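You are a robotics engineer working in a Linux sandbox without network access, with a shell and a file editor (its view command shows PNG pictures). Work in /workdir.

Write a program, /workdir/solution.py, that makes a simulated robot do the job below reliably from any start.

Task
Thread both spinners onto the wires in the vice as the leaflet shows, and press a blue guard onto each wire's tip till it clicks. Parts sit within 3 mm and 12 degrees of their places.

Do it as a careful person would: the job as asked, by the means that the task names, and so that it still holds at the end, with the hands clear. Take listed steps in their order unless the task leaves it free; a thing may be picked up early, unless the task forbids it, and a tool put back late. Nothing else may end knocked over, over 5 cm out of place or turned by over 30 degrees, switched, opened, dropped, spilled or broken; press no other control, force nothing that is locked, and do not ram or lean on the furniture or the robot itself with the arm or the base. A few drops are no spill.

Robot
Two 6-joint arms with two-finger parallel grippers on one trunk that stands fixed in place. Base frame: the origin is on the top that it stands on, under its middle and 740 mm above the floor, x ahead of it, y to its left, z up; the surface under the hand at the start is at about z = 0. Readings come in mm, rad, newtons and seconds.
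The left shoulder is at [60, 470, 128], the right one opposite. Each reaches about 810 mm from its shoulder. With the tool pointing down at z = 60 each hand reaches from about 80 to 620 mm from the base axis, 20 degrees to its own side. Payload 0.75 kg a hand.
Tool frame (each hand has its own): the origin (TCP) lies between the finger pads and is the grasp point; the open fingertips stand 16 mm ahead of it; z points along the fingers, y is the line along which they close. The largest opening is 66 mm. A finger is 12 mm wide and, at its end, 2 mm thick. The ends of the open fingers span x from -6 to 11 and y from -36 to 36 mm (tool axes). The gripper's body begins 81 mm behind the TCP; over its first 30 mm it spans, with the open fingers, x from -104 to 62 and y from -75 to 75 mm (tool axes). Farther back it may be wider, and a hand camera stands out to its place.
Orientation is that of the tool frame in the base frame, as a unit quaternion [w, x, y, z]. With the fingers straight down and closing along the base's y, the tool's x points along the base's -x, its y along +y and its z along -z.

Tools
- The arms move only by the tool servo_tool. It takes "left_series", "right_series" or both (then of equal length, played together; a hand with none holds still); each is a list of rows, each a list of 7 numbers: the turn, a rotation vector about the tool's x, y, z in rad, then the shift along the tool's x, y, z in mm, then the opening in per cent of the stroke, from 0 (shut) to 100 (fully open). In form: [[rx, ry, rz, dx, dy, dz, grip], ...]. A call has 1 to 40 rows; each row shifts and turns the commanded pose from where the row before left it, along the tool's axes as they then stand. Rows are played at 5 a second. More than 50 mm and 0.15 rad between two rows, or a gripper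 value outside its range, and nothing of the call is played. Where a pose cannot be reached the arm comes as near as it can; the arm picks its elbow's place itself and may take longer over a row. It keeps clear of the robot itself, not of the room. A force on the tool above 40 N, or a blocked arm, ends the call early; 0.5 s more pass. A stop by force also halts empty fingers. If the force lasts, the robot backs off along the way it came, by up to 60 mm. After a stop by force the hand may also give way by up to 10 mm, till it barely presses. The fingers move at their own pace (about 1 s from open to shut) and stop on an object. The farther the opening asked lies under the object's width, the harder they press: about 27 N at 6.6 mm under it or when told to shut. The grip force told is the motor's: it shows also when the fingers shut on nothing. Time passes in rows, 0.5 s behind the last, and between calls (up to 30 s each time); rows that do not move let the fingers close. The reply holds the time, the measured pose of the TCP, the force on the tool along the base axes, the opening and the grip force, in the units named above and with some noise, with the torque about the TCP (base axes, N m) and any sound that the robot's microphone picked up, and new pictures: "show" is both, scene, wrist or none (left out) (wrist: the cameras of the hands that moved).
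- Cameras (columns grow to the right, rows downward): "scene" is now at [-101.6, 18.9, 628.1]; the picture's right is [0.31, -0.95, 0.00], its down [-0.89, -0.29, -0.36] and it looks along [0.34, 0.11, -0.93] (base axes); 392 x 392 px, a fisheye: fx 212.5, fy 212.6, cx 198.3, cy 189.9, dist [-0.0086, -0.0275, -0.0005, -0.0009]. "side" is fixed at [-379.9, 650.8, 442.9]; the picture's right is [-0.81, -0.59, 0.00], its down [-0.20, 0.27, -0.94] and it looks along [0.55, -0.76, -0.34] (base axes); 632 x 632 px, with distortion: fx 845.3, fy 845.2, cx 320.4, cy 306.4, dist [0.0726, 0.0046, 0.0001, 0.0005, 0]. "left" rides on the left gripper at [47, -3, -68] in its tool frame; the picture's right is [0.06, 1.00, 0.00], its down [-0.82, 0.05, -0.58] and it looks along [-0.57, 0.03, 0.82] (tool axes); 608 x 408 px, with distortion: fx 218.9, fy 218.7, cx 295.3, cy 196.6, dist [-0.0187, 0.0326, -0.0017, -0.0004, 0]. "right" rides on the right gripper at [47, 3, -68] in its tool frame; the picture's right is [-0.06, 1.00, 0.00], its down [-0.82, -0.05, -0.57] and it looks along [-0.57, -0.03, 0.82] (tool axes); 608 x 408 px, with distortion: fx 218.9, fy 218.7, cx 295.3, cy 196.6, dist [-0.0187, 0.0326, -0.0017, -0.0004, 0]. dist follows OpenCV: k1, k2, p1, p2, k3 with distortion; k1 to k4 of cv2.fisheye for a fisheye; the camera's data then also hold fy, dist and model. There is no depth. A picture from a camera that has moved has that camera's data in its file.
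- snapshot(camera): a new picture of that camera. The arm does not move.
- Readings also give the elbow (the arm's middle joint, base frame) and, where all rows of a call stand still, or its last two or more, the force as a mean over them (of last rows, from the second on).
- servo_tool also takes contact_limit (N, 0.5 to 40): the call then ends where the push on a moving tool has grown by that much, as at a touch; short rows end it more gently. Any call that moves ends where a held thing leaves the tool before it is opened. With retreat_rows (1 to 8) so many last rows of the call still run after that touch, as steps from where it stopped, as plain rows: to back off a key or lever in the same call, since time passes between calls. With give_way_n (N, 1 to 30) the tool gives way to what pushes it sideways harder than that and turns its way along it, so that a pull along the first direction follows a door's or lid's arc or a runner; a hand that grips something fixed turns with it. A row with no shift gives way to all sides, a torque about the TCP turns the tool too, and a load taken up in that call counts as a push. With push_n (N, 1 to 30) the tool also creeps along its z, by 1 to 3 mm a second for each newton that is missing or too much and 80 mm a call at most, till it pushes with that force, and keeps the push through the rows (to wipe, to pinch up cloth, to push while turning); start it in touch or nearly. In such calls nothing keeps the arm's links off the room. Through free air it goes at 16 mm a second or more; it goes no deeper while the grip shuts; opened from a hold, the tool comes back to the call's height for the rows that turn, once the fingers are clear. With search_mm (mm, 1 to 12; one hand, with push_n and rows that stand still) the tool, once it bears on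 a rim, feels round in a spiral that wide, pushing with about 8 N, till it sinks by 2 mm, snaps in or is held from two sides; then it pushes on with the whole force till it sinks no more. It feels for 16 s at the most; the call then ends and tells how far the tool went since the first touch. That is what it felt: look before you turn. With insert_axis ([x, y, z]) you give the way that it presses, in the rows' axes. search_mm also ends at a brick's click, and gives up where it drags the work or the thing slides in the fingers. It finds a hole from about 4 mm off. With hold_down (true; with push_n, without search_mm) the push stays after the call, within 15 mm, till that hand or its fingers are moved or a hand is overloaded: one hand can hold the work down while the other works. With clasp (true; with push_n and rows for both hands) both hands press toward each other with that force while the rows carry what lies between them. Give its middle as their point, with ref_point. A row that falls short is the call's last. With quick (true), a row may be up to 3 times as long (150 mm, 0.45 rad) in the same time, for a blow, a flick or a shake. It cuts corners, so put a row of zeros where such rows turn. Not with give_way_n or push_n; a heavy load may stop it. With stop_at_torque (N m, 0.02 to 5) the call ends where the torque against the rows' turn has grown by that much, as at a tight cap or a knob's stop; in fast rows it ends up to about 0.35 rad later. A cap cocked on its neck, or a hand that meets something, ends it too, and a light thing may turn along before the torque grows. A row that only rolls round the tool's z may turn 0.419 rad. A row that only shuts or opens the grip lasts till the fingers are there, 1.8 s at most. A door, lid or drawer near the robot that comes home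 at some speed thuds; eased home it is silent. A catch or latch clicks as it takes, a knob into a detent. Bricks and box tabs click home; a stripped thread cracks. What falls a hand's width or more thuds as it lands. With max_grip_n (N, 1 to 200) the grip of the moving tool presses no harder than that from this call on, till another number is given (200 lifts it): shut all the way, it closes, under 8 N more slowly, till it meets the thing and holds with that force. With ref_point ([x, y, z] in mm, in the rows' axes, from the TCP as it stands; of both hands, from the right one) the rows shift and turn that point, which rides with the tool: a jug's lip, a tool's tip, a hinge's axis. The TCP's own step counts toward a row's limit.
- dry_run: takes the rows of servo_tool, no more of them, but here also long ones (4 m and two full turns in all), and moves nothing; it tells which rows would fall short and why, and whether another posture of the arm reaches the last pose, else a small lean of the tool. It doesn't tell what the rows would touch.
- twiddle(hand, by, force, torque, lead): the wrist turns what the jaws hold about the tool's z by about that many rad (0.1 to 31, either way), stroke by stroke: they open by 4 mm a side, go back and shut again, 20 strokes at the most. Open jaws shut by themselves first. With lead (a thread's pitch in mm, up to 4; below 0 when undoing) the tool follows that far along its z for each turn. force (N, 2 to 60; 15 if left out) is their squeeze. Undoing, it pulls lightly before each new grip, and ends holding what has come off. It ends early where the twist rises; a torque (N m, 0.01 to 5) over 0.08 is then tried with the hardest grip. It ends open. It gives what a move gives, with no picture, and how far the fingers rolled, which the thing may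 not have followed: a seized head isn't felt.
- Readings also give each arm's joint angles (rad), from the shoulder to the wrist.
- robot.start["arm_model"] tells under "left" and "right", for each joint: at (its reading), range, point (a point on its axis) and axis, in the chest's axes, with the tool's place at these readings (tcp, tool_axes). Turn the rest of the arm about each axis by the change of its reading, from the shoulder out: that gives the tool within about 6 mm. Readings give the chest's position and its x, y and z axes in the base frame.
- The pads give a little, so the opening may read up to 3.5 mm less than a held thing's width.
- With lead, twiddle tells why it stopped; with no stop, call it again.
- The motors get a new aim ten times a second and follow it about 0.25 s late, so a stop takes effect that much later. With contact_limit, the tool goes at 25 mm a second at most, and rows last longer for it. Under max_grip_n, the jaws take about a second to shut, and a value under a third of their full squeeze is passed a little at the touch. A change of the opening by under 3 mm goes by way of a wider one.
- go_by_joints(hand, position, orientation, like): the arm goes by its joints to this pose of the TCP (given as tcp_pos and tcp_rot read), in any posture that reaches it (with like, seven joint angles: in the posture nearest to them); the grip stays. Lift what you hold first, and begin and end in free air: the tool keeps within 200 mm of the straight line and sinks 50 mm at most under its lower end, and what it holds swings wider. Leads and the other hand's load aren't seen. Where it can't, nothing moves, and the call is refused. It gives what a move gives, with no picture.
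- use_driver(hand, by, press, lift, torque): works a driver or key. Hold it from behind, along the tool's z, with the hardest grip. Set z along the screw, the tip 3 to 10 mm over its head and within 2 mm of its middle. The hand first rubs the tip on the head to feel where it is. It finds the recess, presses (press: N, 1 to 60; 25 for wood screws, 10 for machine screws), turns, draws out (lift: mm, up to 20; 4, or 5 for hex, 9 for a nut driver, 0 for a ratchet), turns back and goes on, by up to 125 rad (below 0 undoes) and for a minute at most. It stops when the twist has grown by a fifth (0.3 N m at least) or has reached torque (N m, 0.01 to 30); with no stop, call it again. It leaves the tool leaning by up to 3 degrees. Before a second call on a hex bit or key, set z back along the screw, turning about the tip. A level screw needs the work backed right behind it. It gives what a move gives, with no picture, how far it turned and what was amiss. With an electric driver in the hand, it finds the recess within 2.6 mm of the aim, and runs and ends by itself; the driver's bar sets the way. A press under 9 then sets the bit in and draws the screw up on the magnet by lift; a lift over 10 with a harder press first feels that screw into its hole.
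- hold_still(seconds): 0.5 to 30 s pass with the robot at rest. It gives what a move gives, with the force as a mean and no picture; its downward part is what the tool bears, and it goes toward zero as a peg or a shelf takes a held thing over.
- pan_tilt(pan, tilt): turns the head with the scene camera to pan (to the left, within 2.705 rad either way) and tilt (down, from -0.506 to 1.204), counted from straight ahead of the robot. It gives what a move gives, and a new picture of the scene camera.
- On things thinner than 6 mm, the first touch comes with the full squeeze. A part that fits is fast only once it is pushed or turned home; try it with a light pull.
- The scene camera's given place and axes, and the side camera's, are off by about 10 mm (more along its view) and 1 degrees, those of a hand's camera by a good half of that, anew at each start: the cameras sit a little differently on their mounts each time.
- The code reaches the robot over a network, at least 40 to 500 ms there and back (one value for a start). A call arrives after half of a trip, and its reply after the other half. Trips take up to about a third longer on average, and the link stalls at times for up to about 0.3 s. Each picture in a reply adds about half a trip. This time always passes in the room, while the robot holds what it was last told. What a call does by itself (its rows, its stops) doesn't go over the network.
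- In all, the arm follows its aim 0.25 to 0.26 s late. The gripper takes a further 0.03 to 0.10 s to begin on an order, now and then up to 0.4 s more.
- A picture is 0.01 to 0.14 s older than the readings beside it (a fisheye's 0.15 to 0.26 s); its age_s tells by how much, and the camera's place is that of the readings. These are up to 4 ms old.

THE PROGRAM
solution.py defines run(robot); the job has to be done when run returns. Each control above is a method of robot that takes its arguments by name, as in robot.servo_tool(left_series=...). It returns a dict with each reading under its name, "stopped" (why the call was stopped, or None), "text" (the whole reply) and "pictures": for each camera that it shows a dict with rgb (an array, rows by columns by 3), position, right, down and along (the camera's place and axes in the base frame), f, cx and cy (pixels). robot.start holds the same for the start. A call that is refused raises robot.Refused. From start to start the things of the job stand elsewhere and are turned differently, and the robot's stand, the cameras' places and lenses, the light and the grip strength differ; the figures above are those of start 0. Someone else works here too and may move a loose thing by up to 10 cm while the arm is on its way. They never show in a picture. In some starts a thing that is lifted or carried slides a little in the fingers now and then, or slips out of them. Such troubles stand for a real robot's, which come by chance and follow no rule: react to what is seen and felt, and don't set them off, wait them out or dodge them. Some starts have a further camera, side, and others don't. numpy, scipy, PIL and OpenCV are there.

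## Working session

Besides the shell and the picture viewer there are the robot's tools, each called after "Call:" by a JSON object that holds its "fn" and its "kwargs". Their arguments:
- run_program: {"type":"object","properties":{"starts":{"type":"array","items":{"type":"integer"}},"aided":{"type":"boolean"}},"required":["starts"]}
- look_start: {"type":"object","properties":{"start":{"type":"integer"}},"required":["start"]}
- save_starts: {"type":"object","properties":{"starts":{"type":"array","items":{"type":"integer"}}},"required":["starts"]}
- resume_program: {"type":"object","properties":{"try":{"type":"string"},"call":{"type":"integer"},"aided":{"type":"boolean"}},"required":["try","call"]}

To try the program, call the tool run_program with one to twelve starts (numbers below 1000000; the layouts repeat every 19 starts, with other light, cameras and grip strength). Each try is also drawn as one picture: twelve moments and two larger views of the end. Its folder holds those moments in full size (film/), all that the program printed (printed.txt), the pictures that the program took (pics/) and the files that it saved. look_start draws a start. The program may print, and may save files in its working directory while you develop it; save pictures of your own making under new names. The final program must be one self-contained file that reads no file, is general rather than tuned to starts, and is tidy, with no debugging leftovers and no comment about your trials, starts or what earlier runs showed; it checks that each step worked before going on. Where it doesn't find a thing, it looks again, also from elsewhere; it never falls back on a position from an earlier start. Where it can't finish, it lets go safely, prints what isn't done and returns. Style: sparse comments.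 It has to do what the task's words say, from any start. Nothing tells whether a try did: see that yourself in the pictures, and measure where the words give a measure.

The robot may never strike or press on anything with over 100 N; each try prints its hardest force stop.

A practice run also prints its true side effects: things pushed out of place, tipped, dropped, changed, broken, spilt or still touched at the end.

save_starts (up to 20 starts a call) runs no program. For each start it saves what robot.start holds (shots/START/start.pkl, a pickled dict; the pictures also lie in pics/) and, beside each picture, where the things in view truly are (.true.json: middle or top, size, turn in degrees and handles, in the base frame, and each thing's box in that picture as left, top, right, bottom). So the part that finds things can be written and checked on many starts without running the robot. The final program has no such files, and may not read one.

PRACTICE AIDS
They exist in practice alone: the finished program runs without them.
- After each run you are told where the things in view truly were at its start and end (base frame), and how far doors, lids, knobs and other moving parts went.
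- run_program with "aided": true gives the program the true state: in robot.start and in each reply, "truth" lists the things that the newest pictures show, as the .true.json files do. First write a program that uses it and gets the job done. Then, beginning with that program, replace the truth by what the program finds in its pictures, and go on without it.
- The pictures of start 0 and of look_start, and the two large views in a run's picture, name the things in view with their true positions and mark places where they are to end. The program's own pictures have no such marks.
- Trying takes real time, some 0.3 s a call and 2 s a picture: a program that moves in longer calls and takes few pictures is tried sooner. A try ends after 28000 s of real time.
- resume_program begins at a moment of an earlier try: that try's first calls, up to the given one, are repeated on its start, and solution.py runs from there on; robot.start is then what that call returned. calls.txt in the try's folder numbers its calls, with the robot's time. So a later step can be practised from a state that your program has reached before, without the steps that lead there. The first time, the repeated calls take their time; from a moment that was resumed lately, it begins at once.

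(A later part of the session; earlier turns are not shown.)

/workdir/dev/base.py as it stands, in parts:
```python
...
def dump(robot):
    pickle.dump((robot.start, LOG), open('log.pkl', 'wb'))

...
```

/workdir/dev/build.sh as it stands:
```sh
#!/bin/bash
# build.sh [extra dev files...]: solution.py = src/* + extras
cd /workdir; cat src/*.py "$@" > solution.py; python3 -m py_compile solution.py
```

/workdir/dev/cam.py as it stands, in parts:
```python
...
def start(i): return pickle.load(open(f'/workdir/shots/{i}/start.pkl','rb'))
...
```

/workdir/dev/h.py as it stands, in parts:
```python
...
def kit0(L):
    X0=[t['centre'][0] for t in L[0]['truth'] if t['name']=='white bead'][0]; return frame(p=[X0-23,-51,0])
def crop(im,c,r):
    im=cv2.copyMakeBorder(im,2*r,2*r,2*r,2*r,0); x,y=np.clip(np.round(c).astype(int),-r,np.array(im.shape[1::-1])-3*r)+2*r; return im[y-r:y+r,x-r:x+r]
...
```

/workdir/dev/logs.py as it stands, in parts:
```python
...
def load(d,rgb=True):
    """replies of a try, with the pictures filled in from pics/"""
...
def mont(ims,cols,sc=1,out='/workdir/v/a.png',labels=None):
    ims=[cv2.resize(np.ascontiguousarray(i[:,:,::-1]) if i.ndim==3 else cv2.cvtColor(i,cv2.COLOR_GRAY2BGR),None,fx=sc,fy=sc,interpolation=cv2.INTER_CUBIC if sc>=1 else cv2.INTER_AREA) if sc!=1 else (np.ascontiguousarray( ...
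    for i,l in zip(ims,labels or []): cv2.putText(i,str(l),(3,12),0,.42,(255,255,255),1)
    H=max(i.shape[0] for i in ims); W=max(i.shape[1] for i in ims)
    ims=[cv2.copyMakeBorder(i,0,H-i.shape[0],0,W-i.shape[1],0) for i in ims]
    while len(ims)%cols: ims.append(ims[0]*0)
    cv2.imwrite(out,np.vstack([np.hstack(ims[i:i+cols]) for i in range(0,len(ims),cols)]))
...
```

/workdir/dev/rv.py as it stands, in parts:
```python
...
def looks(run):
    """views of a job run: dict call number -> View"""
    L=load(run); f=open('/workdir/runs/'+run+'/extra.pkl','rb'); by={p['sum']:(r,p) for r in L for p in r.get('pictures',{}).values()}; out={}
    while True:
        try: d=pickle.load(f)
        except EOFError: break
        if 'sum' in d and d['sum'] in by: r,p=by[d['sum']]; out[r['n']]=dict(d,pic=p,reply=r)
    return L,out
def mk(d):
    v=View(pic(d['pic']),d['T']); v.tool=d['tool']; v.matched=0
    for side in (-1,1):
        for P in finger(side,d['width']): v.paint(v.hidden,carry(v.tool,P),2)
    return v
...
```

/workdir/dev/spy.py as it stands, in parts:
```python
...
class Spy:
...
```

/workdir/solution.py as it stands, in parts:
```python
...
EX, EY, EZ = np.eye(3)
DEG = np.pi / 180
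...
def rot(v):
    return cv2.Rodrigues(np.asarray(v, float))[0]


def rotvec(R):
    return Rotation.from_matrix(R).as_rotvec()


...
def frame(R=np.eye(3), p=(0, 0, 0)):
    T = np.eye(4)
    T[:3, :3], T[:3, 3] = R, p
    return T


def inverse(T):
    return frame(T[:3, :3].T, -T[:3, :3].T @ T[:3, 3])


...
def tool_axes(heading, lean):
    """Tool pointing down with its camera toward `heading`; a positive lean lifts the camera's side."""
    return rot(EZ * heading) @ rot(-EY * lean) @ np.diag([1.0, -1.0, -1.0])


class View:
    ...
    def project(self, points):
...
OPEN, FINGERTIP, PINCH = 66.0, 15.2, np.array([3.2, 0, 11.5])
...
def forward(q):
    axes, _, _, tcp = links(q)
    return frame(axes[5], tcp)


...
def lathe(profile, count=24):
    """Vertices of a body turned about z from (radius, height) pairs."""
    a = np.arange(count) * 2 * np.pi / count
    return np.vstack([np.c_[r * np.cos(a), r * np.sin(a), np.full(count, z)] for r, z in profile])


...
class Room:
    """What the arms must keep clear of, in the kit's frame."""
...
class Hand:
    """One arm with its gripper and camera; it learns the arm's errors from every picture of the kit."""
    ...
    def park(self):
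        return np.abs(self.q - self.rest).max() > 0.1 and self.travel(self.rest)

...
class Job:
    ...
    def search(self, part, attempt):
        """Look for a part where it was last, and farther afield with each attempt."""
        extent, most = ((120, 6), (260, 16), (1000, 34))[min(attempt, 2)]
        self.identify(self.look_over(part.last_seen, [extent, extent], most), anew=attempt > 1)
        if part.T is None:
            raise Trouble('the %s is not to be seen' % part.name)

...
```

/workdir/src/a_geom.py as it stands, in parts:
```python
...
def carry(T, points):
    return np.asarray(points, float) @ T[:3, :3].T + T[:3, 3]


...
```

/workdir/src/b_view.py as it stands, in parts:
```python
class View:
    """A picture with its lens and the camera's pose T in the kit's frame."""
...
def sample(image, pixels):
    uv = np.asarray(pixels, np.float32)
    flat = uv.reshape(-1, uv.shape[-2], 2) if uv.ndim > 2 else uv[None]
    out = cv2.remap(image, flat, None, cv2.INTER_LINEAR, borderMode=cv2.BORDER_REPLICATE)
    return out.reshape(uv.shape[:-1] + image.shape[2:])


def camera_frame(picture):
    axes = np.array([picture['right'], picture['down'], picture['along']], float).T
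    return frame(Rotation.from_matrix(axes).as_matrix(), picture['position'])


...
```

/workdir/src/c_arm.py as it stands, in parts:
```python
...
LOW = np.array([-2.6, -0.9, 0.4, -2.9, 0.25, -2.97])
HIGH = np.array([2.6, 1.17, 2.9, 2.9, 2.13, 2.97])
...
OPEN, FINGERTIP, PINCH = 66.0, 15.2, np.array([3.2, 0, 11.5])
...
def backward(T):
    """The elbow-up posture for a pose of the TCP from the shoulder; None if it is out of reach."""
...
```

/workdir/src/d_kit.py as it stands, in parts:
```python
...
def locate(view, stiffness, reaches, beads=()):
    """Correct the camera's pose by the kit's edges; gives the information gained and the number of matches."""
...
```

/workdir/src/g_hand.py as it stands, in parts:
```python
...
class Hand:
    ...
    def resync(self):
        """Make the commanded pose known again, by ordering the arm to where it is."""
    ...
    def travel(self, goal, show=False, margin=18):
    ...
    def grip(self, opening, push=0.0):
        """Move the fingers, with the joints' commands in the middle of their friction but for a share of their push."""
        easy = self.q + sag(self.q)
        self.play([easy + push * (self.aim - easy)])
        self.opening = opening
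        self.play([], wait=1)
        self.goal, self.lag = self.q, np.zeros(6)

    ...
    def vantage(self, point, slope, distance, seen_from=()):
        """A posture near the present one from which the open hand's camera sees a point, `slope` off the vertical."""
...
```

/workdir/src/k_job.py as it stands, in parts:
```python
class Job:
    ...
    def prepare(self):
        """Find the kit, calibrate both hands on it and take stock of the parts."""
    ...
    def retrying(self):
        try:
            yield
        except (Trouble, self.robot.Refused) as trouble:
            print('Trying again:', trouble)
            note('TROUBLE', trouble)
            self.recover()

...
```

```bash
cd /workdir; cat dev/e4.py; cat > dev/e5.py <<'E'


def run(robot):
    import pickle
    room = Room(frame(p=[-270, 51, 0]), [])
    hands = [Hand(robot, n, room) for n in ('right', 'left')]
    hands[0].other, hands[1].other = hands[::-1]
    out = []
    for hand in hands:
        s = 1 if hand.name == 'right' else -1
        hand.park()
        here = forward(hand.aim)
        for az in ((21, 60, 100, -10) if s == 1 else (21,)):
            ray = rot(EZ * az * s * DEG) @ EX
            for tilt in (0, 15, 30, 45, 60):
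                for roll in (0, 45, 90, 135, 180, 225, 270, 315):
                    if az != 21 and (roll % 90 or tilt % 30): continue
                    R = rot(np.cross(EZ, ray) * tilt * DEG) @ tool_axes((az * s + roll) * DEG, 0)
                    rs = np.arange(190, 78, -3.0)
                    poses = [here, frame(R, ray * 230 + EZ * (110 - 128))] + [frame(R, ray * r + EZ * (10 - 128) - R @ PINCH) for r in rs]
                    steps = [inverse(a) @ b for a, b in zip(poses, poses[1:])]
                    rows = [[*rotvec(T[:3, :3]).tolist(), *T[:3, 3].tolist(), 36.0] for T in steps]
                    try: text = robot.dry_run(**{hand.name + '_series': rows})['text']
                    except robot.Refused as e: text = 'REFUSED %s' % e
                    out.append((hand.name, az, tilt, roll, rs, text))
    pickle.dump(out, open('dry.pkl', 'wb'))
    print(len(out))
E
cat src/*.py | grep -v '^\s*\(note\|keep\)(' > solution.py; cat dev/e5.py >> solution.py; python3 -m py_compile solution.py
```

```text
def run(robot):
    L, R = A(robot, 'left'), A(robot, 'right')
    rng = np.random.default_rng(0)
    L.jump(frame(tool_axes(np.pi, 0), [250, 300, 260]))
    for a, T in ((R, frame(tool_axes(np.pi, 0), [170, -20, 240])),):
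        a.jump(T)
        at = lambda d: ik(a.h, nudge(T, np.r_[d, 0, 0, 0]), a.qc)
        for name, path in (('fast', [20, 20, 10, 0]), ('slow', [20, 20, 16, 12, 8, 4, 0]), ('ease', [20, 20, 13, 8, 4, 2, 1, 0]), ('small', [12, 12, 0])):
            for k in range(8):
                d = np.array([k * .5 * (k > 3), 0, -1.5 * k * (k > 3)])
                a.play([at(d + [0, 0, z]) for z in path], f'A {name} {k}')
        for name, path in (('diag', [20, 20, 10, 0]),):
            for k in range(8):
                d = np.array([k * .5 * (k > 3), 0, -1.5 * k * (k > 3)])
                a.play([at(d + [z * .5, 0, z]) for z in path], f'A {name} {k}')
        a.jump(T)
        c = np.array([0, -18, -9, 0, -1, 0]) * 1e-3
        for js in ([3, 4], [0]):
            for amp in (8, 11, 14, 18, 24):
                for k in range(6):
                    sg = np.zeros(6); sg[js] = rng.choice([-1, 1], len(js))
                    a.play([a.q + c + sg * amp * 1e-3, a.q + c], f'P {js} {amp} {sg[js]}')
        for amp in (15, 25):
            for k in range(14):
                d = np.zeros(6); d[[3, 4]] = rng.uniform(-4, 4, 2) * 1e-3
                sg = np.array([0, 0, 0, 1, 1, 0])
                a.play([a.q + c - sg * amp * 1e-3, a.q + c + d + sg * 3e-3], f'W {amp} {d[3:5] * 1e3}')
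    pickle.dump((robot.start, LOG), open('log.pkl', 'wb'))
```

Call:
{"fn": "run_program", "kwargs": {"starts": [416], "aided": true}}

```text
start 416: the program ran to its end; ended at 32 s after 120 calls; force stops 0; side effects: none; picture: runs/034_start416/film.png
truly, at the start (base frame, mm): red sleeve middle [230.0, -385.0, 9.0], turned -99.0 degrees; black bead middle [243.0, 149.0, 22.0], turned -90.0 degrees; brass spinner body middle [144.0, 86.0, 22.0], turned 8.0 degrees; yellow bead middle [295.0, 89.0, 22.0], turned -90.0 degrees; brass bell weight middle [133.0, -166.0, 16.0], turned 46.0 degrees; red bead middle [191.0, 149.0, 22.0], turned -90.0 degrees; silver twin blade middle [319.0, -126.0, 15.0], turned 132.0 degrees; red bead middle [295.0, 209.0, 22.0], turned -90.0 degrees; green sleeve middle [99.0, -267.0, 9.0], turned 23.0 degrees; white bead middle [243.0, 89.0, 22.0], turned -90.0 degrees; silver spinner body middle [362.0, -318.0, 10.0], turned -46.0 degrees; orange bead middle [295.0, 149.0, 22.0], turned -90.0 degrees; yellow bead middle [191.0, 89.0, 22.0], turned -90.0 degrees; brass twin blade middle [354.0, 9.0, 6.0], turned 34.0 degrees; black bead middle [243.0, 209.0, 22.0], turned -90.0 degrees; blue tip guard middle [245.0, -149.0, 17.0], turned -26.0 degrees
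truly, at the end (base frame, mm): red sleeve middle [230.0, -385.0, 9.0], turned -99.0 degrees; black bead middle [243.0, 149.0, 22.0], turned -90.0 degrees; brass spinner body middle [144.0, 86.0, 22.0], turned 8.0 degrees; yellow bead middle [295.0, 89.0, 22.0], turned -90.0 degrees; brass bell weight middle [133.0, -166.0, 16.0], turned 46.0 degrees; red bead middle [191.0, 149.0, 22.0], turned -90.0 degrees; silver twin blade middle [319.0, -126.0, 15.0], turned 132.0 degrees; red bead middle [295.0, 209.0, 22.0], turned -90.0 degrees; green sleeve middle [99.0, -267.0, 9.0], turned 23.0 degrees; white bead middle [243.0, 89.0, 22.0], turned -90.0 degrees; silver spinner body middle [362.0, -318.0, 10.0], turned -46.0 degrees; orange bead middle [295.0, 149.0, 22.0], turned -90.0 degrees; yellow bead middle [191.0, 89.0, 22.0], turned -90.0 degrees; brass twin blade middle [354.0, 9.0, 6.0], turned 34.0 degrees; black bead middle [243.0, 209.0, 22.0], turned -90.0 degrees; blue tip guard middle [245.0, -149.0, 17.0], turned -26.0 degrees
116
```

```bash
cd /workdir; cp data/keep/solution_031.py solution.py; python3 - <<'E'
import pickle,re
D=pickle.load(open('runs/034_start416/dry.pkl','rb'))
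last=None
for name,az,tilt,roll,rs,text in D:
    m=re.search(r'\(row (\d+): ([^;]*);',text)
    if (name,az,tilt)!=last: print(); print(name,az,'tilt',tilt,end=': '); last=(name,az,tilt)
    if m:
        n=int(m.group(1)); print('%d:%s%s'%(roll,rs[n-2] if n>1 else 'first','B' if 'body' in m.group(2) else '('+m.group(2)[:30]+')'),end=' ')
    else: print('%d:%s'%(roll,text[:20]),end=' ')
print(); print(D[0][-1]); print(D[20][-1])
E
```

```text
right 21 tilt 0: 0:first(joint 6 at its end (1 is at th) 45:175.0B 90:172.0B 135:160.0B 180:130.0B 225:169.0B 270:172.0B 315:169.0B 
right 21 tilt 15: 0:first(joint 6 at its end (1 is at th) 45:157.0B 90:154.0B 135:142.0B 180:115.0B 225:151.0B 270:154.0B 315:148.0B 
right 21 tilt 30: 0:first(joint 6 at its end (1 is at th) 45:136.0B 90:142.0B 135:130.0B 180:106.0B 225:136.0B 270:145.0B 315:130.0B 
right 21 tilt 45: 0:first(joint 6 at its end (1 is at th) 45:133.0B 90:139.0B 135:124.0B 180:100.0B 225:133.0B 270:139.0B 315:127.0B 
right 21 tilt 60: 0:first(joint 6 at its end (1 is at th) 45:130.0B 90:136.0B 135:124.0B 180:91.0B 225:130.0B 270:133.0B 315:124.0B 
right 60 tilt 0: 0:first(joint 6 at its end (1 is at th) 90:169.0B 180:130.0B 270:169.0B 
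right 60 tilt 30: 0:first(joint 6 at its end (1 is at th) 90:139.0B 180:106.0B 270:139.0B 
right 60 tilt 60: 0:first(joint 6 at its end (1 is at th) 90:130.0B 180:91.0B 270:130.0B 
right 100 tilt 0: 0:first(joint 6 at its end (1 is at th) 90:169.0B 180:127.0B 270:first(joint 6 at its end (1 is at th) 
right 100 tilt 30: 0:first(joint 6 at its end (1 is at th) 90:142.0B 180:103.0B 270:first(joint 6 at its end (1 is at th) 
right 100 tilt 60: 0:first(joint 6 at its end (1 is at th) 90:133.0B 180:88.0B 270:first(joint 6 at its end (1 is at th) 
right -10 tilt 0: 0:first(joint 6 at its end (1 is at th) 90:172.0B 180:130.0B 270:172.0B 
right -10 tilt 30: 0:first(joint 6 at its end (1 is at th) 90:142.0B 180:106.0B 270:142.0B 
right -10 tilt 60: 0:first(joint 6 at its end (1 is at th) 90:133.0B 180:91.0B 270:133.0B 
left 21 tilt 0: 0:first(joint 6 at its end (1 is at th) 45:169.0B 90:172.0B 135:169.0B 180:130.0B 225:160.0B 270:172.0B 315:175.0B 
left 21 tilt 15: 0:first(joint 6 at its end (1 is at th) 45:148.0B 90:154.0B 135:151.0B 180:115.0B 225:142.0B 270:154.0B 315:154.0B 
left 21 tilt 30: 0:first(joint 6 at its end (1 is at th) 45:130.0B 90:145.0B 135:136.0B 180:106.0B 225:130.0B 270:142.0B 315:136.0B 
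left 21 tilt 45: 0:first(joint 6 at its end (1 is at th) 45:124.0B 90:139.0B 135:133.0B 180:97.0B 225:124.0B 270:139.0B 315:130.0B 
left 21 tilt 60: 0:first(joint 6 at its end (1 is at th) 45:124.0B 90:133.0B 135:130.0B 180:88.0B 225:124.0B 270:133.0B 315:130.0B 
right hand would fall short: row 1, 2, 3, 4, 5, 6, 7, 8, 9, 10, 11, 12, 13, 14, 15, 16, 17, 18, 19, 20, 21, 22, 23, 24, 25, 26, 27, 28, 29, 30, 31, 32, 33, 34, 35, 36, 37, 38, 39 (row 1: joint 6 at its end (1 is at the shoulder); short by 4.0 mm and 0.07 rad; no clear posture reaches the last pose from here)
right hand would fall short: row 30, 31, 32, 33, 34, 35, 36, 37, 38, 39 (row 30: the arm would meet the robot's body; short by 5.0 mm and 0.0 rad; no clear posture reaches the last pose from here)
```

```bash
cd /workdir; export OMP_NUM_THREADS=1 OPENBLAS_NUM_THREADS=1; for d in runs/025* runs/028* runs/029* runs/031* runs/033*; do n=$(grep -c Trying $d/printed.txt); [ $n -gt 0 ] && echo "$d: $(grep Trying $d/printed.txt | sed 's/Trying again: //' | cut -c1-70 | uniq -c | tr -s ' ' | tr '\n' ';')"; done; cat dev/logs.py; python3 - <<'E'
import sys,glob,pickle,numpy as np
sys.path.insert(0,'dev')
from logs import *
np.set_printoptions(precision=0,suppress=True)
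for d in sorted(glob.glob('runs/0[123]*')):
    r=d.split('/')[1]
    try: L=load(r)
    except Exception as e: continue
    if 'truth' not in L[0] or len(L)<100: continue
    last={}
    for e in L:
        names=[t['name'] for t in e.get('truth') or []]
        for t in e.get('truth') or []:
            if 'bead' in t['name'] and t['name'] not in ('white bead','orange bead') or 'guard' in t['name']: continue
            c=np.array(t['centre']); n=t['name']
            if n in last:
                c0,k0=last[n]
                if abs(c[2]-c0[2])<12 and c[2]<30 and np.linalg.norm((c-c0)[:2])>12:
                    ws=[min(x['left_width'],x['right_width']) for x in L[k0:e['n']+1] if 'left_width' in x]
                    if min(ws)>17: print(r,n,c0,c,'d %.0f'%np.linalg.norm((c-c0)[:2]),'calls',k0,e['n'],'t %.0f'%e['t'])
            last[n]=c,e['n']
E
```

```text
runs/025_start201:  1 the silver body is no longer where it was;
runs/025_start202:  1 stopped in row 5 (left hand): the force on the tool passed its limit a; 1 the brass bell is no longer where it was;
runs/025_start203:  1 the blue guard is no longer where it was;
runs/025_start206:  1 the brass bell is no longer where it was;
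runs/025_start207:  1 the brass bell is no longer where it was;
runs/025_start208:  1 the brass blade is no longer where it was;
runs/028_start300:  1 the brass body is no longer where it was; 1 the black bead missed the wire; 1 the black bead has shifted in the fingers;
runs/028_start301:  1 stopped in row 12 (right hand): the held thing left the tool; the comm; 1 stopped in row 15 (right hand): the held thing left the tool; the comm;
runs/028_start303:  1 the black bead missed the wire; 1 the blue guard is no longer where it was;
runs/028_start307:  1 the orange bead missed the wire; 1 the blue guard is no longer where it was;
runs/028_start309:  1 stopped in row 1 (right hand): the held thing left the tool; the comma;
runs/029_start311:  1 the red sleeve is no longer where it was;
runs/029_start312:  1 the red bead missed the wire;
runs/029_start314:  1 the brass body is no longer where it was;
runs/029_start317:  1 the red sleeve is no longer where it was;
runs/029_start318:  1 the green sleeve is no longer where it was; 1 the silver blade is no longer where it was;
runs/029_start319:  1 the black bead missed the wire;
runs/031_start406:  1 the silver body is no longer where it was;
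runs/031_start408:  2 the black bead missed the wire; 1 stopped in row 29 (right hand): the held thing left the tool; the comm; 4 the black bead missed the wire; 1 the red bead missed the wire;
runs/033_start411:  1 the silver body missed the wire;
runs/033_start413:  1 the green sleeve is no longer where it was;
runs/033_start414:  1 the red bead missed the wire;
runs/033_start415:  1 the silver body is no longer where it was;
runs/033_start416:  1 the red sleeve is no longer where it was; 7 the red sleeve is not to be seen;
import pickle,glob,os,cv2,numpy as np
def load(d,rgb=True):
    """replies of a try, with the pictures filled in from pics/"""
    d=d if '/' in d else '/workdir/runs/'+d
    out=[];f=open(d+'/log.pkl','rb')
    while True:
        try: out.append(pickle.load(f))
        except EOFError: break
    if rgb:
        idx=d+'/index.pkl'
        if os.path.exists(idx): ix=pickle.load(open(idx,'rb'))
        else:
            ix={int(cv2.imread(p).astype(np.int64).sum()):os.path.basename(p) for p in glob.glob(d+'/pics/*.png')}; pickle.dump(ix,open(idx,'wb'))
        for r in out:
            for c,p in r.get('pictures',{}).items():
                p['file']=d+'/pics/'+ix[p['sum']] if p['sum'] in ix else None
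    return out
def pic(p): return dict(p,rgb=cv2.imread(p['file'])[:,:,::-1].copy())
def mont(ims,cols,sc=1,out='/workdir/v/a.png',labels=None):
    ims=[cv2.resize(np.ascontiguousarray(i[:,:,::-1]) if i.ndim==3 else cv2.cvtColor(i,cv2.COLOR_GRAY2BGR),None,fx=sc,fy=sc,interpolation=cv2.INTER_CUBIC if sc>=1 else cv2.INTER_AREA) if sc!=1 else (np.ascontiguousarray(i[:,:,::-1]) if i.ndim==3 else cv2.cvtColor(i,cv2.COLOR_GRAY2BGR)) for i in ims]
    for i,l in zip(ims,labels or []): cv2.putText(i,str(l),(3,12),0,.42,(255,255,255),1)
    H=max(i.shape[0] for i in ims); W=max(i.shape[1] for i in ims)
    ims=[cv2.copyMakeBorder(i,0,H-i.shape[0],0,W-i.shape[1],0) for i in ims]
    while len(ims)%cols: ims.append(ims[0]*0)
    cv2.imwrite(out,np.vstack([np.hstack(ims[i:i+cols]) for i in range(0,len(ims),cols)]))
def first(r): return pic(list(r['pictures'].values())[0])
012_start0 white bead [  23. -137.    8.] [  37. -123.    6.] d 20 calls 204 205 t 441
013_start1 brass spinner body [  94. -185.   13.] [  79. -191.   13.] d 16 calls 118 119 t 311
013_start1 brass spinner body [  79. -191.   13.] [  25. -215.   13.] d 59 calls 119 120 t 314
013_start3 brass spinner body [162. 120.  22.] [214. 116.  22.] d 52 calls 36 37 t 103
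018_start42 red sock [ 320. -570.   24.] [337. 463.  22.] d 1033 calls 20 37 t 114
018_start44 red sock [337. 463.  22.] [ 321. -570.   24.] d 1033 calls 6 25 t 47
018_start44 brass spinner body [314. -23.  22.] [251. -35.  20.] d 64 calls 133 134 t 351
018_start44 brass spinner body [251. -35.  20.] [228. -39.  15.] d 23 calls 134 135 t 353
018_start47 silver spinner body [191. -77.  10.] [164. -36.  10.] d 49 calls 144 145 t 448
019_start58 red sock [337. 463.  22.] [ 320. -570.   24.] d 1033 calls 6 21 t 46
019_start70 red sock [ 420. -570.   24.] [437. 463.  22.] d 1033 calls 21 35 t 84
019_start70 red sock [ 420. -570.   24.] [437. 463.  22.] d 1033 calls 400 400 t 1146
019_start70 red sock [437. 463.  22.] [ 420. -570.   24.] d 1033 calls 400 401 t 1149
019_start70 red sock [ 420. -570.   24.] [437. 463.  22.] d 1033 calls 401 405 t 1160
019_start70 red sock [437. 463.  22.] [ 420. -570.   24.] d 1033 calls 413 433 t 1258
019_start70 red sock [ 420. -570.   24.] [437. 463.  22.] d 1033 calls 433 435 t 1263
019_start70 red sock [437. 463.  22.] [ 420. -570.   24.] d 1033 calls 435 435 t 1263
019_start70 red sock [ 420. -570.   24.] [437. 463.  22.] d 1033 calls 440 453 t 1322
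019_start70 red sock [437. 463.  22.] [ 420. -570.   24.] d 1033 calls 453 525 t 1560
019_start70 red sock [ 420. -570.   24.] [437. 463.  22.] d 1033 calls 533 533 t 1581
019_start70 red sock [437. 463.  22.] [ 420. -570.   24.] d 1033 calls 533 534 t 1582
019_start70 red sock [ 420. -570.   24.] [437. 463.  22.] d 1033 calls 534 534 t 1582
019_start70 red sock [437. 463.  22.] [ 420. -570.   24.] d 1033 calls 534 535 t 1585
019_start70 red sock [ 420. -570.   24.] [437. 463.  22.] d 1033 calls 535 559 t 1662
019_start70 red sock [437. 463.  22.] [ 420. -570.   24.] d 1033 calls 560 654 t 1974
019_start70 red sock [ 420. -570.   24.] [437. 463.  22.] d 1033 calls 655 655 t 1978
019_start70 red sock [437. 463.  22.] [ 420. -570.   24.] d 1033 calls 655 656 t 1979
019_start70 red sock [ 420. -570.   24.] [437. 463.  22.] d 1033 calls 656 656 t 1979
019_start70 red sock [437. 463.  22.] [ 420. -570.   24.] d 1033 calls 656 658 t 1983
019_start70 red sock [ 420. -570.   24.] [437. 463.  22.] d 1033 calls 661 683 t 2070
019_start70 red sock [437. 463.  22.] [ 420. -570.   24.] d 1033 calls 683 683 t 2070
019_start70 red sock [ 420. -570.   24.] [437. 463.  22.] d 1033 calls 683 684 t 2072
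019_start70 red sock [437. 463.  22.] [ 420. -570.   24.] d 1033 calls 684 684 t 2072
019_start70 red sock [ 420. -570.   24.] [437. 463.  22.] d 1033 calls 684 685 t 2075
019_start70 red sock [437. 463.  22.] [ 420. -570.   24.] d 1033 calls 685 685 t 2075
019_start70 red sock [ 420. -570.   24.] [437. 463.  22.] d 1033 calls 686 690 t 2091
019_start70 red sock [437. 463.  22.] [ 420. -570.   24.] d 1033 calls 690 715 t 2180
019_start70 red sock [ 420. -570.   24.] [437. 463.  22.] d 1033 calls 724 745 t 2288
019_start70 red sock [437. 463.  22.] [ 420. -570.   24.] d 1033 calls 751 754 t 2318
019_start70 red sock [ 420. -570.   24.] [437. 463.  22.] d 1033 calls 815 815 t 2522
019_start70 red sock [437. 463.  22.] [ 420. -570.   24.] d 1033 calls 815 816 t 2524
019_start70 red sock [ 420. -570.   24.] [437. 463.  22.] d 1033 calls 818 819 t 2539
019_start70 red sock [437. 463.  22.] [ 420. -570.   24.] d 1033 calls 820 820 t 2541
021_start102 green sleeve [ 97. -25.   9.] [ 77. -83.   9.] d 61 calls 57 58 t 196
023_start147 brass spinner body [ 284. -332.   22.] [ 253. -257.   16.] d 81 calls 142 143 t 394
023_start149 brass spinner body [ 385. -129.   13.] [ 352. -172.    6.] d 54 calls 116 117 t 317
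024_start155 brass twin blade [ 377. -219.    6.] [ 369. -148.    6.] d 71 calls 303 304 t 798
024_start162 brass spinner body [264.  24.  22.] [216.  82.  15.] d 75 calls 123 124 t 332
024_start164 brass twin blade [325. -36.   6.] [300.  15.   6.] d 57 calls 304 305 t 753
026_start221 brass twin blade [325. -36.   6.] [313. -91.   6.] d 56 calls 278 279 t 759
027_start224 red sleeve [ 176. -318.   18.] [ 245. -328.   17.] d 70 calls 38 39 t 120
027_start224 red sleeve [ 245. -328.   17.] [ 260. -331.   14.] d 15 calls 39 40 t 122
027_start229 red sleeve [362. -34.   9.] [ 352. -106.    9.] d 73 calls 39 40 t 120
027_start230 red sleeve [ 186. -241.   18.] [ 275. -208.   14.] d 95 calls 40 41 t 130
032_start408 green sleeve [369. -97.  18.] [347. -23.  18.] d 77 calls 61 62 t 185
```

```bash
cd /workdir; cat dev/mc.py; cat > dev/e6.py <<'E'


def run(robot):
    import pickle
    rng = np.random.default_rng(int(abs(sum(robot.start['right_tcp_pos'])) * 10))
    spy = Spy(robot)
    job = Job(spy)
    job.look_over = lambda *a: []
    job.identify = lambda *a, **k: None
    global find_leaflet
    find_leaflet = lambda views: None
    job.prepare()
    out = []
    for hand in job.hands:
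        s = 1 if hand.name == 'right' else -1
        for h in job.hands: h.park()
        for point in ([150, -440 * s, 5], [70, -380 * s, 5], [60, -20 * s, 5]):
            eyes = []
            for _ in range(2):
                q = hand.vantage(carry(job.room.base, point), 0.6, 220, eyes)
                if q is not None:
                    with suppress(Trouble):
                        eyes.append(hand.travel(q, show=True).eye)
        hand.park()
        for opening in (20, 66):
            hand.grip(opening); hand.resync()
            here = forward(hand.aim)
            for k in range(130 if opening == 20 else 50):
                mast = k % 2
                while True:
                    az = (rng.uniform(-130, 50) if mast else rng.uniform(-20, 140)) * s * DEG
                    ray = rot(EZ * az) @ EX
                    R = rot(rot(EZ * rng.normal(0, 0.6)) @ np.cross(EZ, ray) * rng.uniform(0, 1.0)) @ tool_axes(az + np.pi + (rng.normal(0, 0.5) if rng.random() < 0.5 else rng.uniform(-3.2, 3.2)), 0)
                    rs = np.linspace(150, 36, 39) if mast else np.linspace(200, 67, 39)
                    z = rng.uniform(5, 20) if rng.random() < 0.6 else rng.uniform(20, 120)
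                    origin = -hand.shoulder if mast else -128 * EZ
                    poses = [frame(R, origin + ray * r + EZ * z - R @ PINCH) for r in rs]
                    poses = [frame(p=100 * EZ + 40 * ray) @ poses[0]] + poses
                    qs = [backward(T) for T in poses[:25]]
                    if all(q is not None and np.all((q > LOW) & (q < HIGH)) for q in qs) and np.abs(qs[0] - hand.aim)[3:].max() < 2.4:
                        break
                steps = [inverse(a) @ b for a, b in zip([here] + poses, poses)]
                rows = [[*rotvec(T[:3, :3]).tolist(), *T[:3, 3].tolist(), 100 * opening / OPEN] for T in steps]
                try: text = robot.dry_run(**{hand.name + '_series': rows})['text']
                except robot.Refused as e: text = 'REFUSED %s' % e
                out.append((hand.name, mast, opening, [frame(p=hand.shoulder) @ T for T in poses], text))
        hand.grip(OPEN)
    pickle.dump(out, open('dry.pkl', 'wb'))
    print(len(out))
E
dev/build.sh dev/spy.py dev/e6.py
```

```text
from dev.sv import *
best=pickle.load(open('/workdir/data/layouts.pkl','rb'))
P=np.array([p[:2] for x,s in best.values() for k,p in s.items() if p[2]<30 and abs(p[1])<400 and p[0]<190 and 'vice' not in k])
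class R0:
    def __init__(s,L): s.start=L[0]
L0=load('010_start1',False)
def setup(seed):
    rng=np.random.default_rng(seed)
    X=rng.choice([170,220,270,320],p=[.25,.45,.15,.15])
    base=frame(p=[-X,51,0])
    parts=[Part(n) for step in LEAFLET for n in step]
    room=Room(base,parts); room.leaflet=np.array([rng.uniform(178,200),rng.uniform(-.03,.03)])
    hands=[Hand(R0(L0),n,room) for n in ('right','left')]; hands[0].other,hands[1].other=hands[::-1]
    for h in hands: h.q=h.aim=h.rest
    pegs=iter([(23,200),(23,140),(75,140),(75,200),(-29,140),(-29,200),(23,260),(75,260)])
    for p in parts:
        if p.kind=='bead': p.T,p.on_peg=frame(p=[*next(pegs),BEAD_Z]),True
    for p in parts:
        while p.T is None:
            uv=P[rng.integers(len(P))]+rng.normal(0,25,2); h=rng.uniform(0,6.3)
            R=rot(EZ*h) if p.shape.wings or rng.uniform()<0.85 else rot(EZ*h)@rot(EY*(1.75 if p.shape.polar else np.pi/2))
            T=p.shape.resting(R,uv); V=carry(T,p.shape.vertices)
            if len({floor_at(v) for v in V})>1 or floor_at(uv)>20: continue
            if min(to_box(v[:2],*VICE) for v in V)<12: continue
            if np.linalg.norm(V[:,None,:2]-PEGS,axis=2).min()<6: continue
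            if V[:,0].max()>room.leaflet[0]-8 and -245<uv[1]<220 or V[:,0].max()>190 or abs(uv[1])>360 or uv[0]<-150: continue
            if room.distance(V,fixed=True).min()<-0.1: continue
            B=carry(inverse(base),V)
            if np.linalg.norm(B[:,:2],axis=1).min()<72 or np.linalg.norm(np.c_[B[:,0]-60,abs(B[:,1])-470],axis=1).min()<135: continue
            if min(np.linalg.norm(V[::7,None,:2]-carry(o.T,o.shape.vertices)[::7,:2],axis=2).min() for o in parts if o.T is not None)<15: continue
            p.T=T
    return X,room,hands,parts
def one(seed):
    X,room,hands,parts=setup(seed); out=[]
    for i,p in enumerate(parts):
        wire=room.wires[i%2]
        if p.kind!='bead':
            h,g=choose(hands,p,wire)
            if h is None: out.append('seed %d X %d %s %s up=%d head %d any:%s'%(seed,X,p.name,p.T[:3,3].round(),upright(p.T),np.degrees(heading_of(p.T)),choose(hands,p,None)[0] is not None))
        p.T=wire.at(wire.seat(p),rot(EZ*np.pi/2)); wire.stack.append(p)
    return out
if __name__=='__main__':
    from multiprocessing import Pool
    n=0
    for o in Pool(2).imap(one,range(int(sys.argv[1]),int(sys.argv[2]))):
        n+=1
        for l in o: print(l,flush=True)
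    print(n,'layouts')
```

Call:
{"fn": "run_program", "kwargs": {"starts": [416,408,300], "aided": true}}

```text
start 416: the program ran to its end; ended at 167 s after 403 calls; force stops 0; side effects: none; picture: runs/035_start416/film.png
truly, at the start (base frame, mm): red sleeve middle [230.0, -385.0, 9.0], turned -99.0 degrees; black bead middle [243.0, 149.0, 22.0], turned -90.0 degrees; brass spinner body middle [144.0, 86.0, 22.0], turned 8.0 degrees; yellow bead middle [295.0, 89.0, 22.0], turned -90.0 degrees; brass bell weight middle [133.0, -166.0, 16.0], turned 46.0 degrees; red bead middle [191.0, 149.0, 22.0], turned -90.0 degrees; silver twin blade middle [319.0, -126.0, 15.0], turned 132.0 degrees; red bead middle [295.0, 209.0, 22.0], turned -90.0 degrees; green sleeve middle [99.0, -267.0, 9.0], turned 23.0 degrees; white bead middle [243.0, 89.0, 22.0], turned -90.0 degrees; silver spinner body middle [362.0, -318.0, 10.0], turned -46.0 degrees; orange bead middle [295.0, 149.0, 22.0], turned -90.0 degrees; yellow bead middle [191.0, 89.0, 22.0], turned -90.0 degrees; brass twin blade middle [354.0, 9.0, 6.0], turned 34.0 degrees; black bead middle [243.0, 209.0, 22.0], turned -90.0 degrees; blue tip guard middle [245.0, -149.0, 17.0], turned -26.0 degrees
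truly, at the end (base frame, mm): red sleeve middle [230.0, -385.0, 9.0], turned -99.0 degrees; black bead middle [243.0, 149.0, 22.0], turned -90.0 degrees; brass spinner body middle [144.0, 86.0, 22.0], turned 8.0 degrees; yellow bead middle [295.0, 89.0, 22.0], turned -90.0 degrees; brass bell weight middle [133.0, -166.0, 16.0], turned 46.0 degrees; red bead middle [191.0, 149.0, 22.0], turned -90.0 degrees; silver twin blade middle [319.0, -126.0, 15.0], turned 132.0 degrees; red bead middle [295.0, 209.0, 22.0], turned -90.0 degrees; green sleeve middle [99.0, -267.0, 9.0], turned 23.0 degrees; white bead middle [243.0, 89.0, 22.0], turned -90.0 degrees; silver spinner body middle [362.0, -318.0, 10.0], turned -46.0 degrees; orange bead middle [295.0, 149.0, 22.0], turned -90.0 degrees; yellow bead middle [191.0, 89.0, 22.0], turned -90.0 degrees; brass twin blade middle [354.0, 9.0, 6.0], turned 34.0 degrees; black bead middle [243.0, 209.0, 22.0], turned -90.0 degrees; blue tip guard middle [245.0, -149.0, 17.0], turned -26.0 degrees
360

start 408: the program ran to its end; ended at 126 s after 401 calls; force stops 0; side effects: none; picture: runs/035_start408/film.png
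truly, at the start (base frame, mm): red sleeve middle [191.0, -297.0, 5.0], turned 68.0 degrees; black bead middle [343.0, 149.0, 22.0], turned -90.0 degrees; brass spinner body middle [439.0, -368.0, 13.0], turned -53.0 degrees; yellow bead middle [395.0, 89.0, 22.0], turned -90.0 degrees; brass bell weight middle [295.0, -220.0, 16.0], turned 176.0 degrees; red bead middle [291.0, 149.0, 22.0], turned -90.0 degrees; silver twin blade middle [295.0, -359.0, 15.0], turned -178.0 degrees; red bead middle [395.0, 209.0, 22.0], turned -90.0 degrees; green sleeve middle [369.0, -97.0, 18.0], turned -163.0 degrees; white bead middle [343.0, 89.0, 22.0], turned -90.0 degrees; silver spinner body middle [192.0, -79.0, 10.0], turned 59.0 degrees; orange bead middle [395.0, 149.0, 22.0], turned -90.0 degrees; yellow bead middle [291.0, 89.0, 22.0], turned -90.0 degrees; brass twin blade middle [456.0, -204.0, 6.0], turned 94.0 degrees; black bead middle [343.0, 209.0, 22.0], turned -90.0 degrees; blue tip guard middle [206.0, -15.0, 6.0], turned 90.0 degrees
truly, at the end (base frame, mm): red sleeve middle [191.0, -297.0, 5.0], turned 68.0 degrees; black bead middle [343.0, 149.0, 22.0], turned -90.0 degrees; brass spinner body middle [439.0, -368.0, 13.0], turned -53.0 degrees; yellow bead middle [395.0, 89.0, 22.0], turned -90.0 degrees; brass bell weight middle [295.0, -220.0, 16.0], turned 176.0 degrees; red bead middle [291.0, 149.0, 22.0], turned -90.0 degrees; silver twin blade middle [295.0, -359.0, 15.0], turned -178.0 degrees; red bead middle [395.0, 209.0, 22.0], turned -90.0 degrees; green sleeve middle [369.0, -97.0, 18.0], turned -163.0 degrees; white bead middle [343.0, 89.0, 22.0], turned -90.0 degrees; silver spinner body middle [192.0, -79.0, 10.0], turned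 59.0 degrees; orange bead middle [395.0, 149.0, 22.0], turned -90.0 degrees; yellow bead middle [291.0, 89.0, 22.0], turned -90.0 degrees; brass twin blade middle [456.0, -204.0, 6.0], turned 94.0 degrees; black bead middle [343.0, 209.0, 22.0], turned -90.0 degrees; blue tip guard middle [206.0, -15.0, 6.0], turned 90.0 degrees
360

start 300: the program ran to its end; ended at 118 s after 401 calls; force stops 0; side effects: none; picture: runs/035_start300/film.png
truly, at the start (base frame, mm): red sleeve middle [176.0, -318.0, 18.0], turned 64.0 degrees; black bead middle [293.0, 149.0, 22.0], turned -90.0 degrees; brass spinner body middle [441.0, -212.0, 13.0], turned 25.0 degrees; yellow bead middle [345.0, 89.0, 22.0], turned -90.0 degrees; brass bell weight middle [260.0, -162.0, 16.0], turned -23.0 degrees; red bead middle [241.0, 149.0, 22.0], turned -90.0 degrees; silver twin blade middle [212.0, -272.0, 15.0], turned 23.0 degrees; red bead middle [345.0, 209.0, 22.0], turned -90.0 degrees; green sleeve middle [360.0, -67.0, 18.0], turned 53.0 degrees; white bead middle [293.0, 89.0, 22.0], turned -90.0 degrees; silver spinner body middle [393.0, -73.0, 10.0], turned -77.0 degrees; orange bead middle [345.0, 149.0, 22.0], turned -90.0 degrees; yellow bead middle [241.0, 89.0, 22.0], turned -90.0 degrees; brass twin blade middle [426.0, -142.0, 6.0], turned 30.0 degrees; black bead middle [293.0, 209.0, 22.0], turned -90.0 degrees; blue tip guard middle [173.0, 212.0, 17.0], turned 60.0 degrees
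truly, at the end (base frame, mm): red sleeve middle [176.0, -318.0, 18.0], turned 64.0 degrees; black bead middle [293.0, 149.0, 22.0], turned -90.0 degrees; brass spinner body middle [441.0, -212.0, 13.0], turned 25.0 degrees; yellow bead middle [345.0, 89.0, 22.0], turned -90.0 degrees; brass bell weight middle [260.0, -162.0, 16.0], turned -23.0 degrees; red bead middle [241.0, 149.0, 22.0], turned -90.0 degrees; silver twin blade middle [212.0, -272.0, 15.0], turned 23.0 degrees; red bead middle [345.0, 209.0, 22.0], turned -90.0 degrees; green sleeve middle [360.0, -67.0, 18.0], turned 53.0 degrees; white bead middle [293.0, 89.0, 22.0], turned -90.0 degrees; silver spinner body middle [393.0, -73.0, 10.0], turned -77.0 degrees; orange bead middle [345.0, 149.0, 22.0], turned -90.0 degrees; yellow bead middle [241.0, 89.0, 22.0], turned -90.0 degrees; brass twin blade middle [426.0, -142.0, 6.0], turned 30.0 degrees; black bead middle [293.0, 209.0, 22.0], turned -90.0 degrees; blue tip guard middle [173.0, 212.0, 17.0], turned 60.0 degrees
360
```

```bash
cd /workdir; cp data/keep/solution_031.py solution.py; export OMP_NUM_THREADS=1 OPENBLAS_NUM_THREADS=1; cat dev/rv.py; cat > dev/pb.py <<'E'
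from dev.rv import *
L,D=looks('035_start408')
ks=sorted(D)[6:]
ims=[]
base=inverse(kit0(L))
for k in ks:
    d=D[k]; v=mk(d); im=v.rgb.astype(np.uint8).copy()
    for c,rs in (((60,-470),(70,)),((60,470),(70,)),((0,0),(47,))):
        for r in rs:
            P=carry(base,lathe([(r,0)],60)+[*c,0])
            ok=(P-v.eye)@v.T[:3,2]>30
            for p in v.project(P[ok]): cv2.circle(im,tuple(np.round(p).astype(int).tolist()),1,(0,255,0),-1)
    ims.append(im)
mont(ims,3,0.8)
E
python3 -m dev.pb
```

```text
from dev.h import *
def looks(run):
    """views of a job run: dict call number -> View"""
    L=load(run); f=open('/workdir/runs/'+run+'/extra.pkl','rb'); by={p['sum']:(r,p) for r in L for p in r.get('pictures',{}).values()}; out={}
    while True:
        try: d=pickle.load(f)
        except EOFError: break
        if 'sum' in d and d['sum'] in by: r,p=by[d['sum']]; out[r['n']]=dict(d,pic=p,reply=r)
    return L,out
def mk(d):
    v=View(pic(d['pic']),d['T']); v.tool=d['tool']; v.matched=0
    for side in (-1,1):
        for P in finger(side,d['width']): v.paint(v.hidden,carry(v.tool,P),2)
    return v
def draw(v,part,T,im,M=None,col=(255,0,255)):
    for piece in part.shape.pieces:
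        P=outline(v,carry(T,piece),1.0)[0]
        for x,y in (M(v.project(P)) if M else v.project(P)):
            if 0<=x<im.shape[1]-1 and 0<=y<im.shape[0]-1: im[int(round(y)),int(round(x))]=col
if __name__=='__main__':
    L,D=looks(sys.argv[1]); ns=[int(a) for a in sys.argv[4:]]
    mont([pic(D[n]['pic'])['rgb'] for n in ns],int(sys.argv[2]),float(sys.argv[3]),labels=ns)
```

View /workdir/v/a.png

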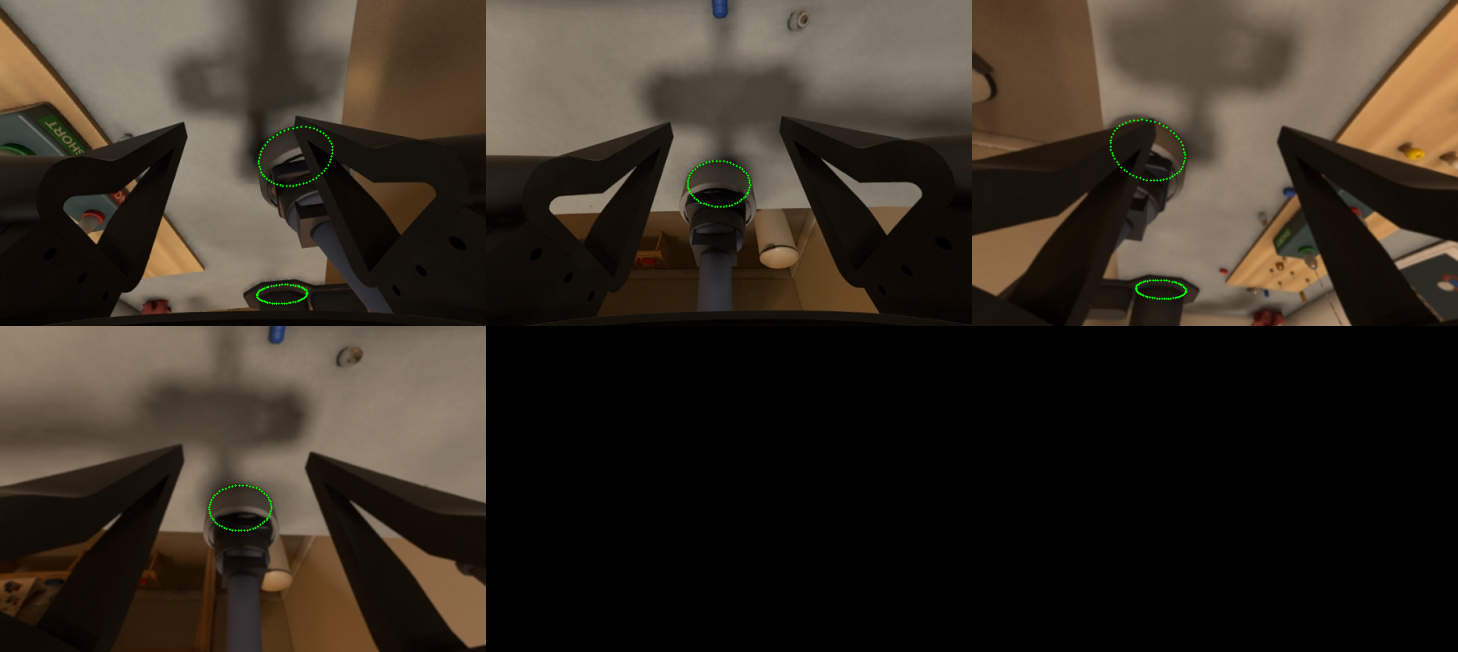

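```bash
cd /workdir; export OMP_NUM_THREADS=1 OPENBLAS_NUM_THREADS=1; cat > dev/pb2.py <<'E'
from dev.rv import *
import json
ims=[]
def grid(im,x0,y0,cell):
    im=np.ascontiguousarray(im)
    for r in (80,100,120): cv2.circle(im,(im.shape[1]//2,im.shape[0]//2),int(r/cell),(0,255,0),1)
    return im
x,y=np.mgrid[180:-180:-1.0,180:-180:-1.0]
for run in ('035_start408','035_start300'):
    L,D=looks(run)
    p=pic(L[1]['pictures']['scene']); v=View(p,camera_frame(p))
    v.T=inverse(kit0(L))@v.T; locate(v,np.diag(np.array([12,12,12,.02,.02,.03])**-2.),(10,5,3)); v.T=kit0(L)@v.T
    for s in (470,-470):
        ims.append(grid(np.clip(sample(v.rgb,v.project(np.dstack([x+60,y+s,0*x+15])))*1.8,0,255).astype(np.uint8),0,0,1))
im=cv2.imread('start0/pics/000_side.png')[:,:,::-1]
ims.append(np.clip(cv2.resize(im,(360,360))*1.6,0,255).astype(np.uint8))
L,D=looks('035_start408')
for k in sorted(D)[6::2]:
    im=pic(D[k]['pic'])['rgb']; v=mk(D[k]); 
    c=v.project(carry(inverse(kit0(L)),[60,470 if D[k]['hand']=='right' else -470,0]))
    ims.append(np.clip(cv2.resize(crop(im,c,60),(360,360),interpolation=cv2.INTER_CUBIC)*2.,0,255).astype(np.uint8))
mont(ims,4)
E
python3 -m dev.pb2
```

```text
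(no output)
```

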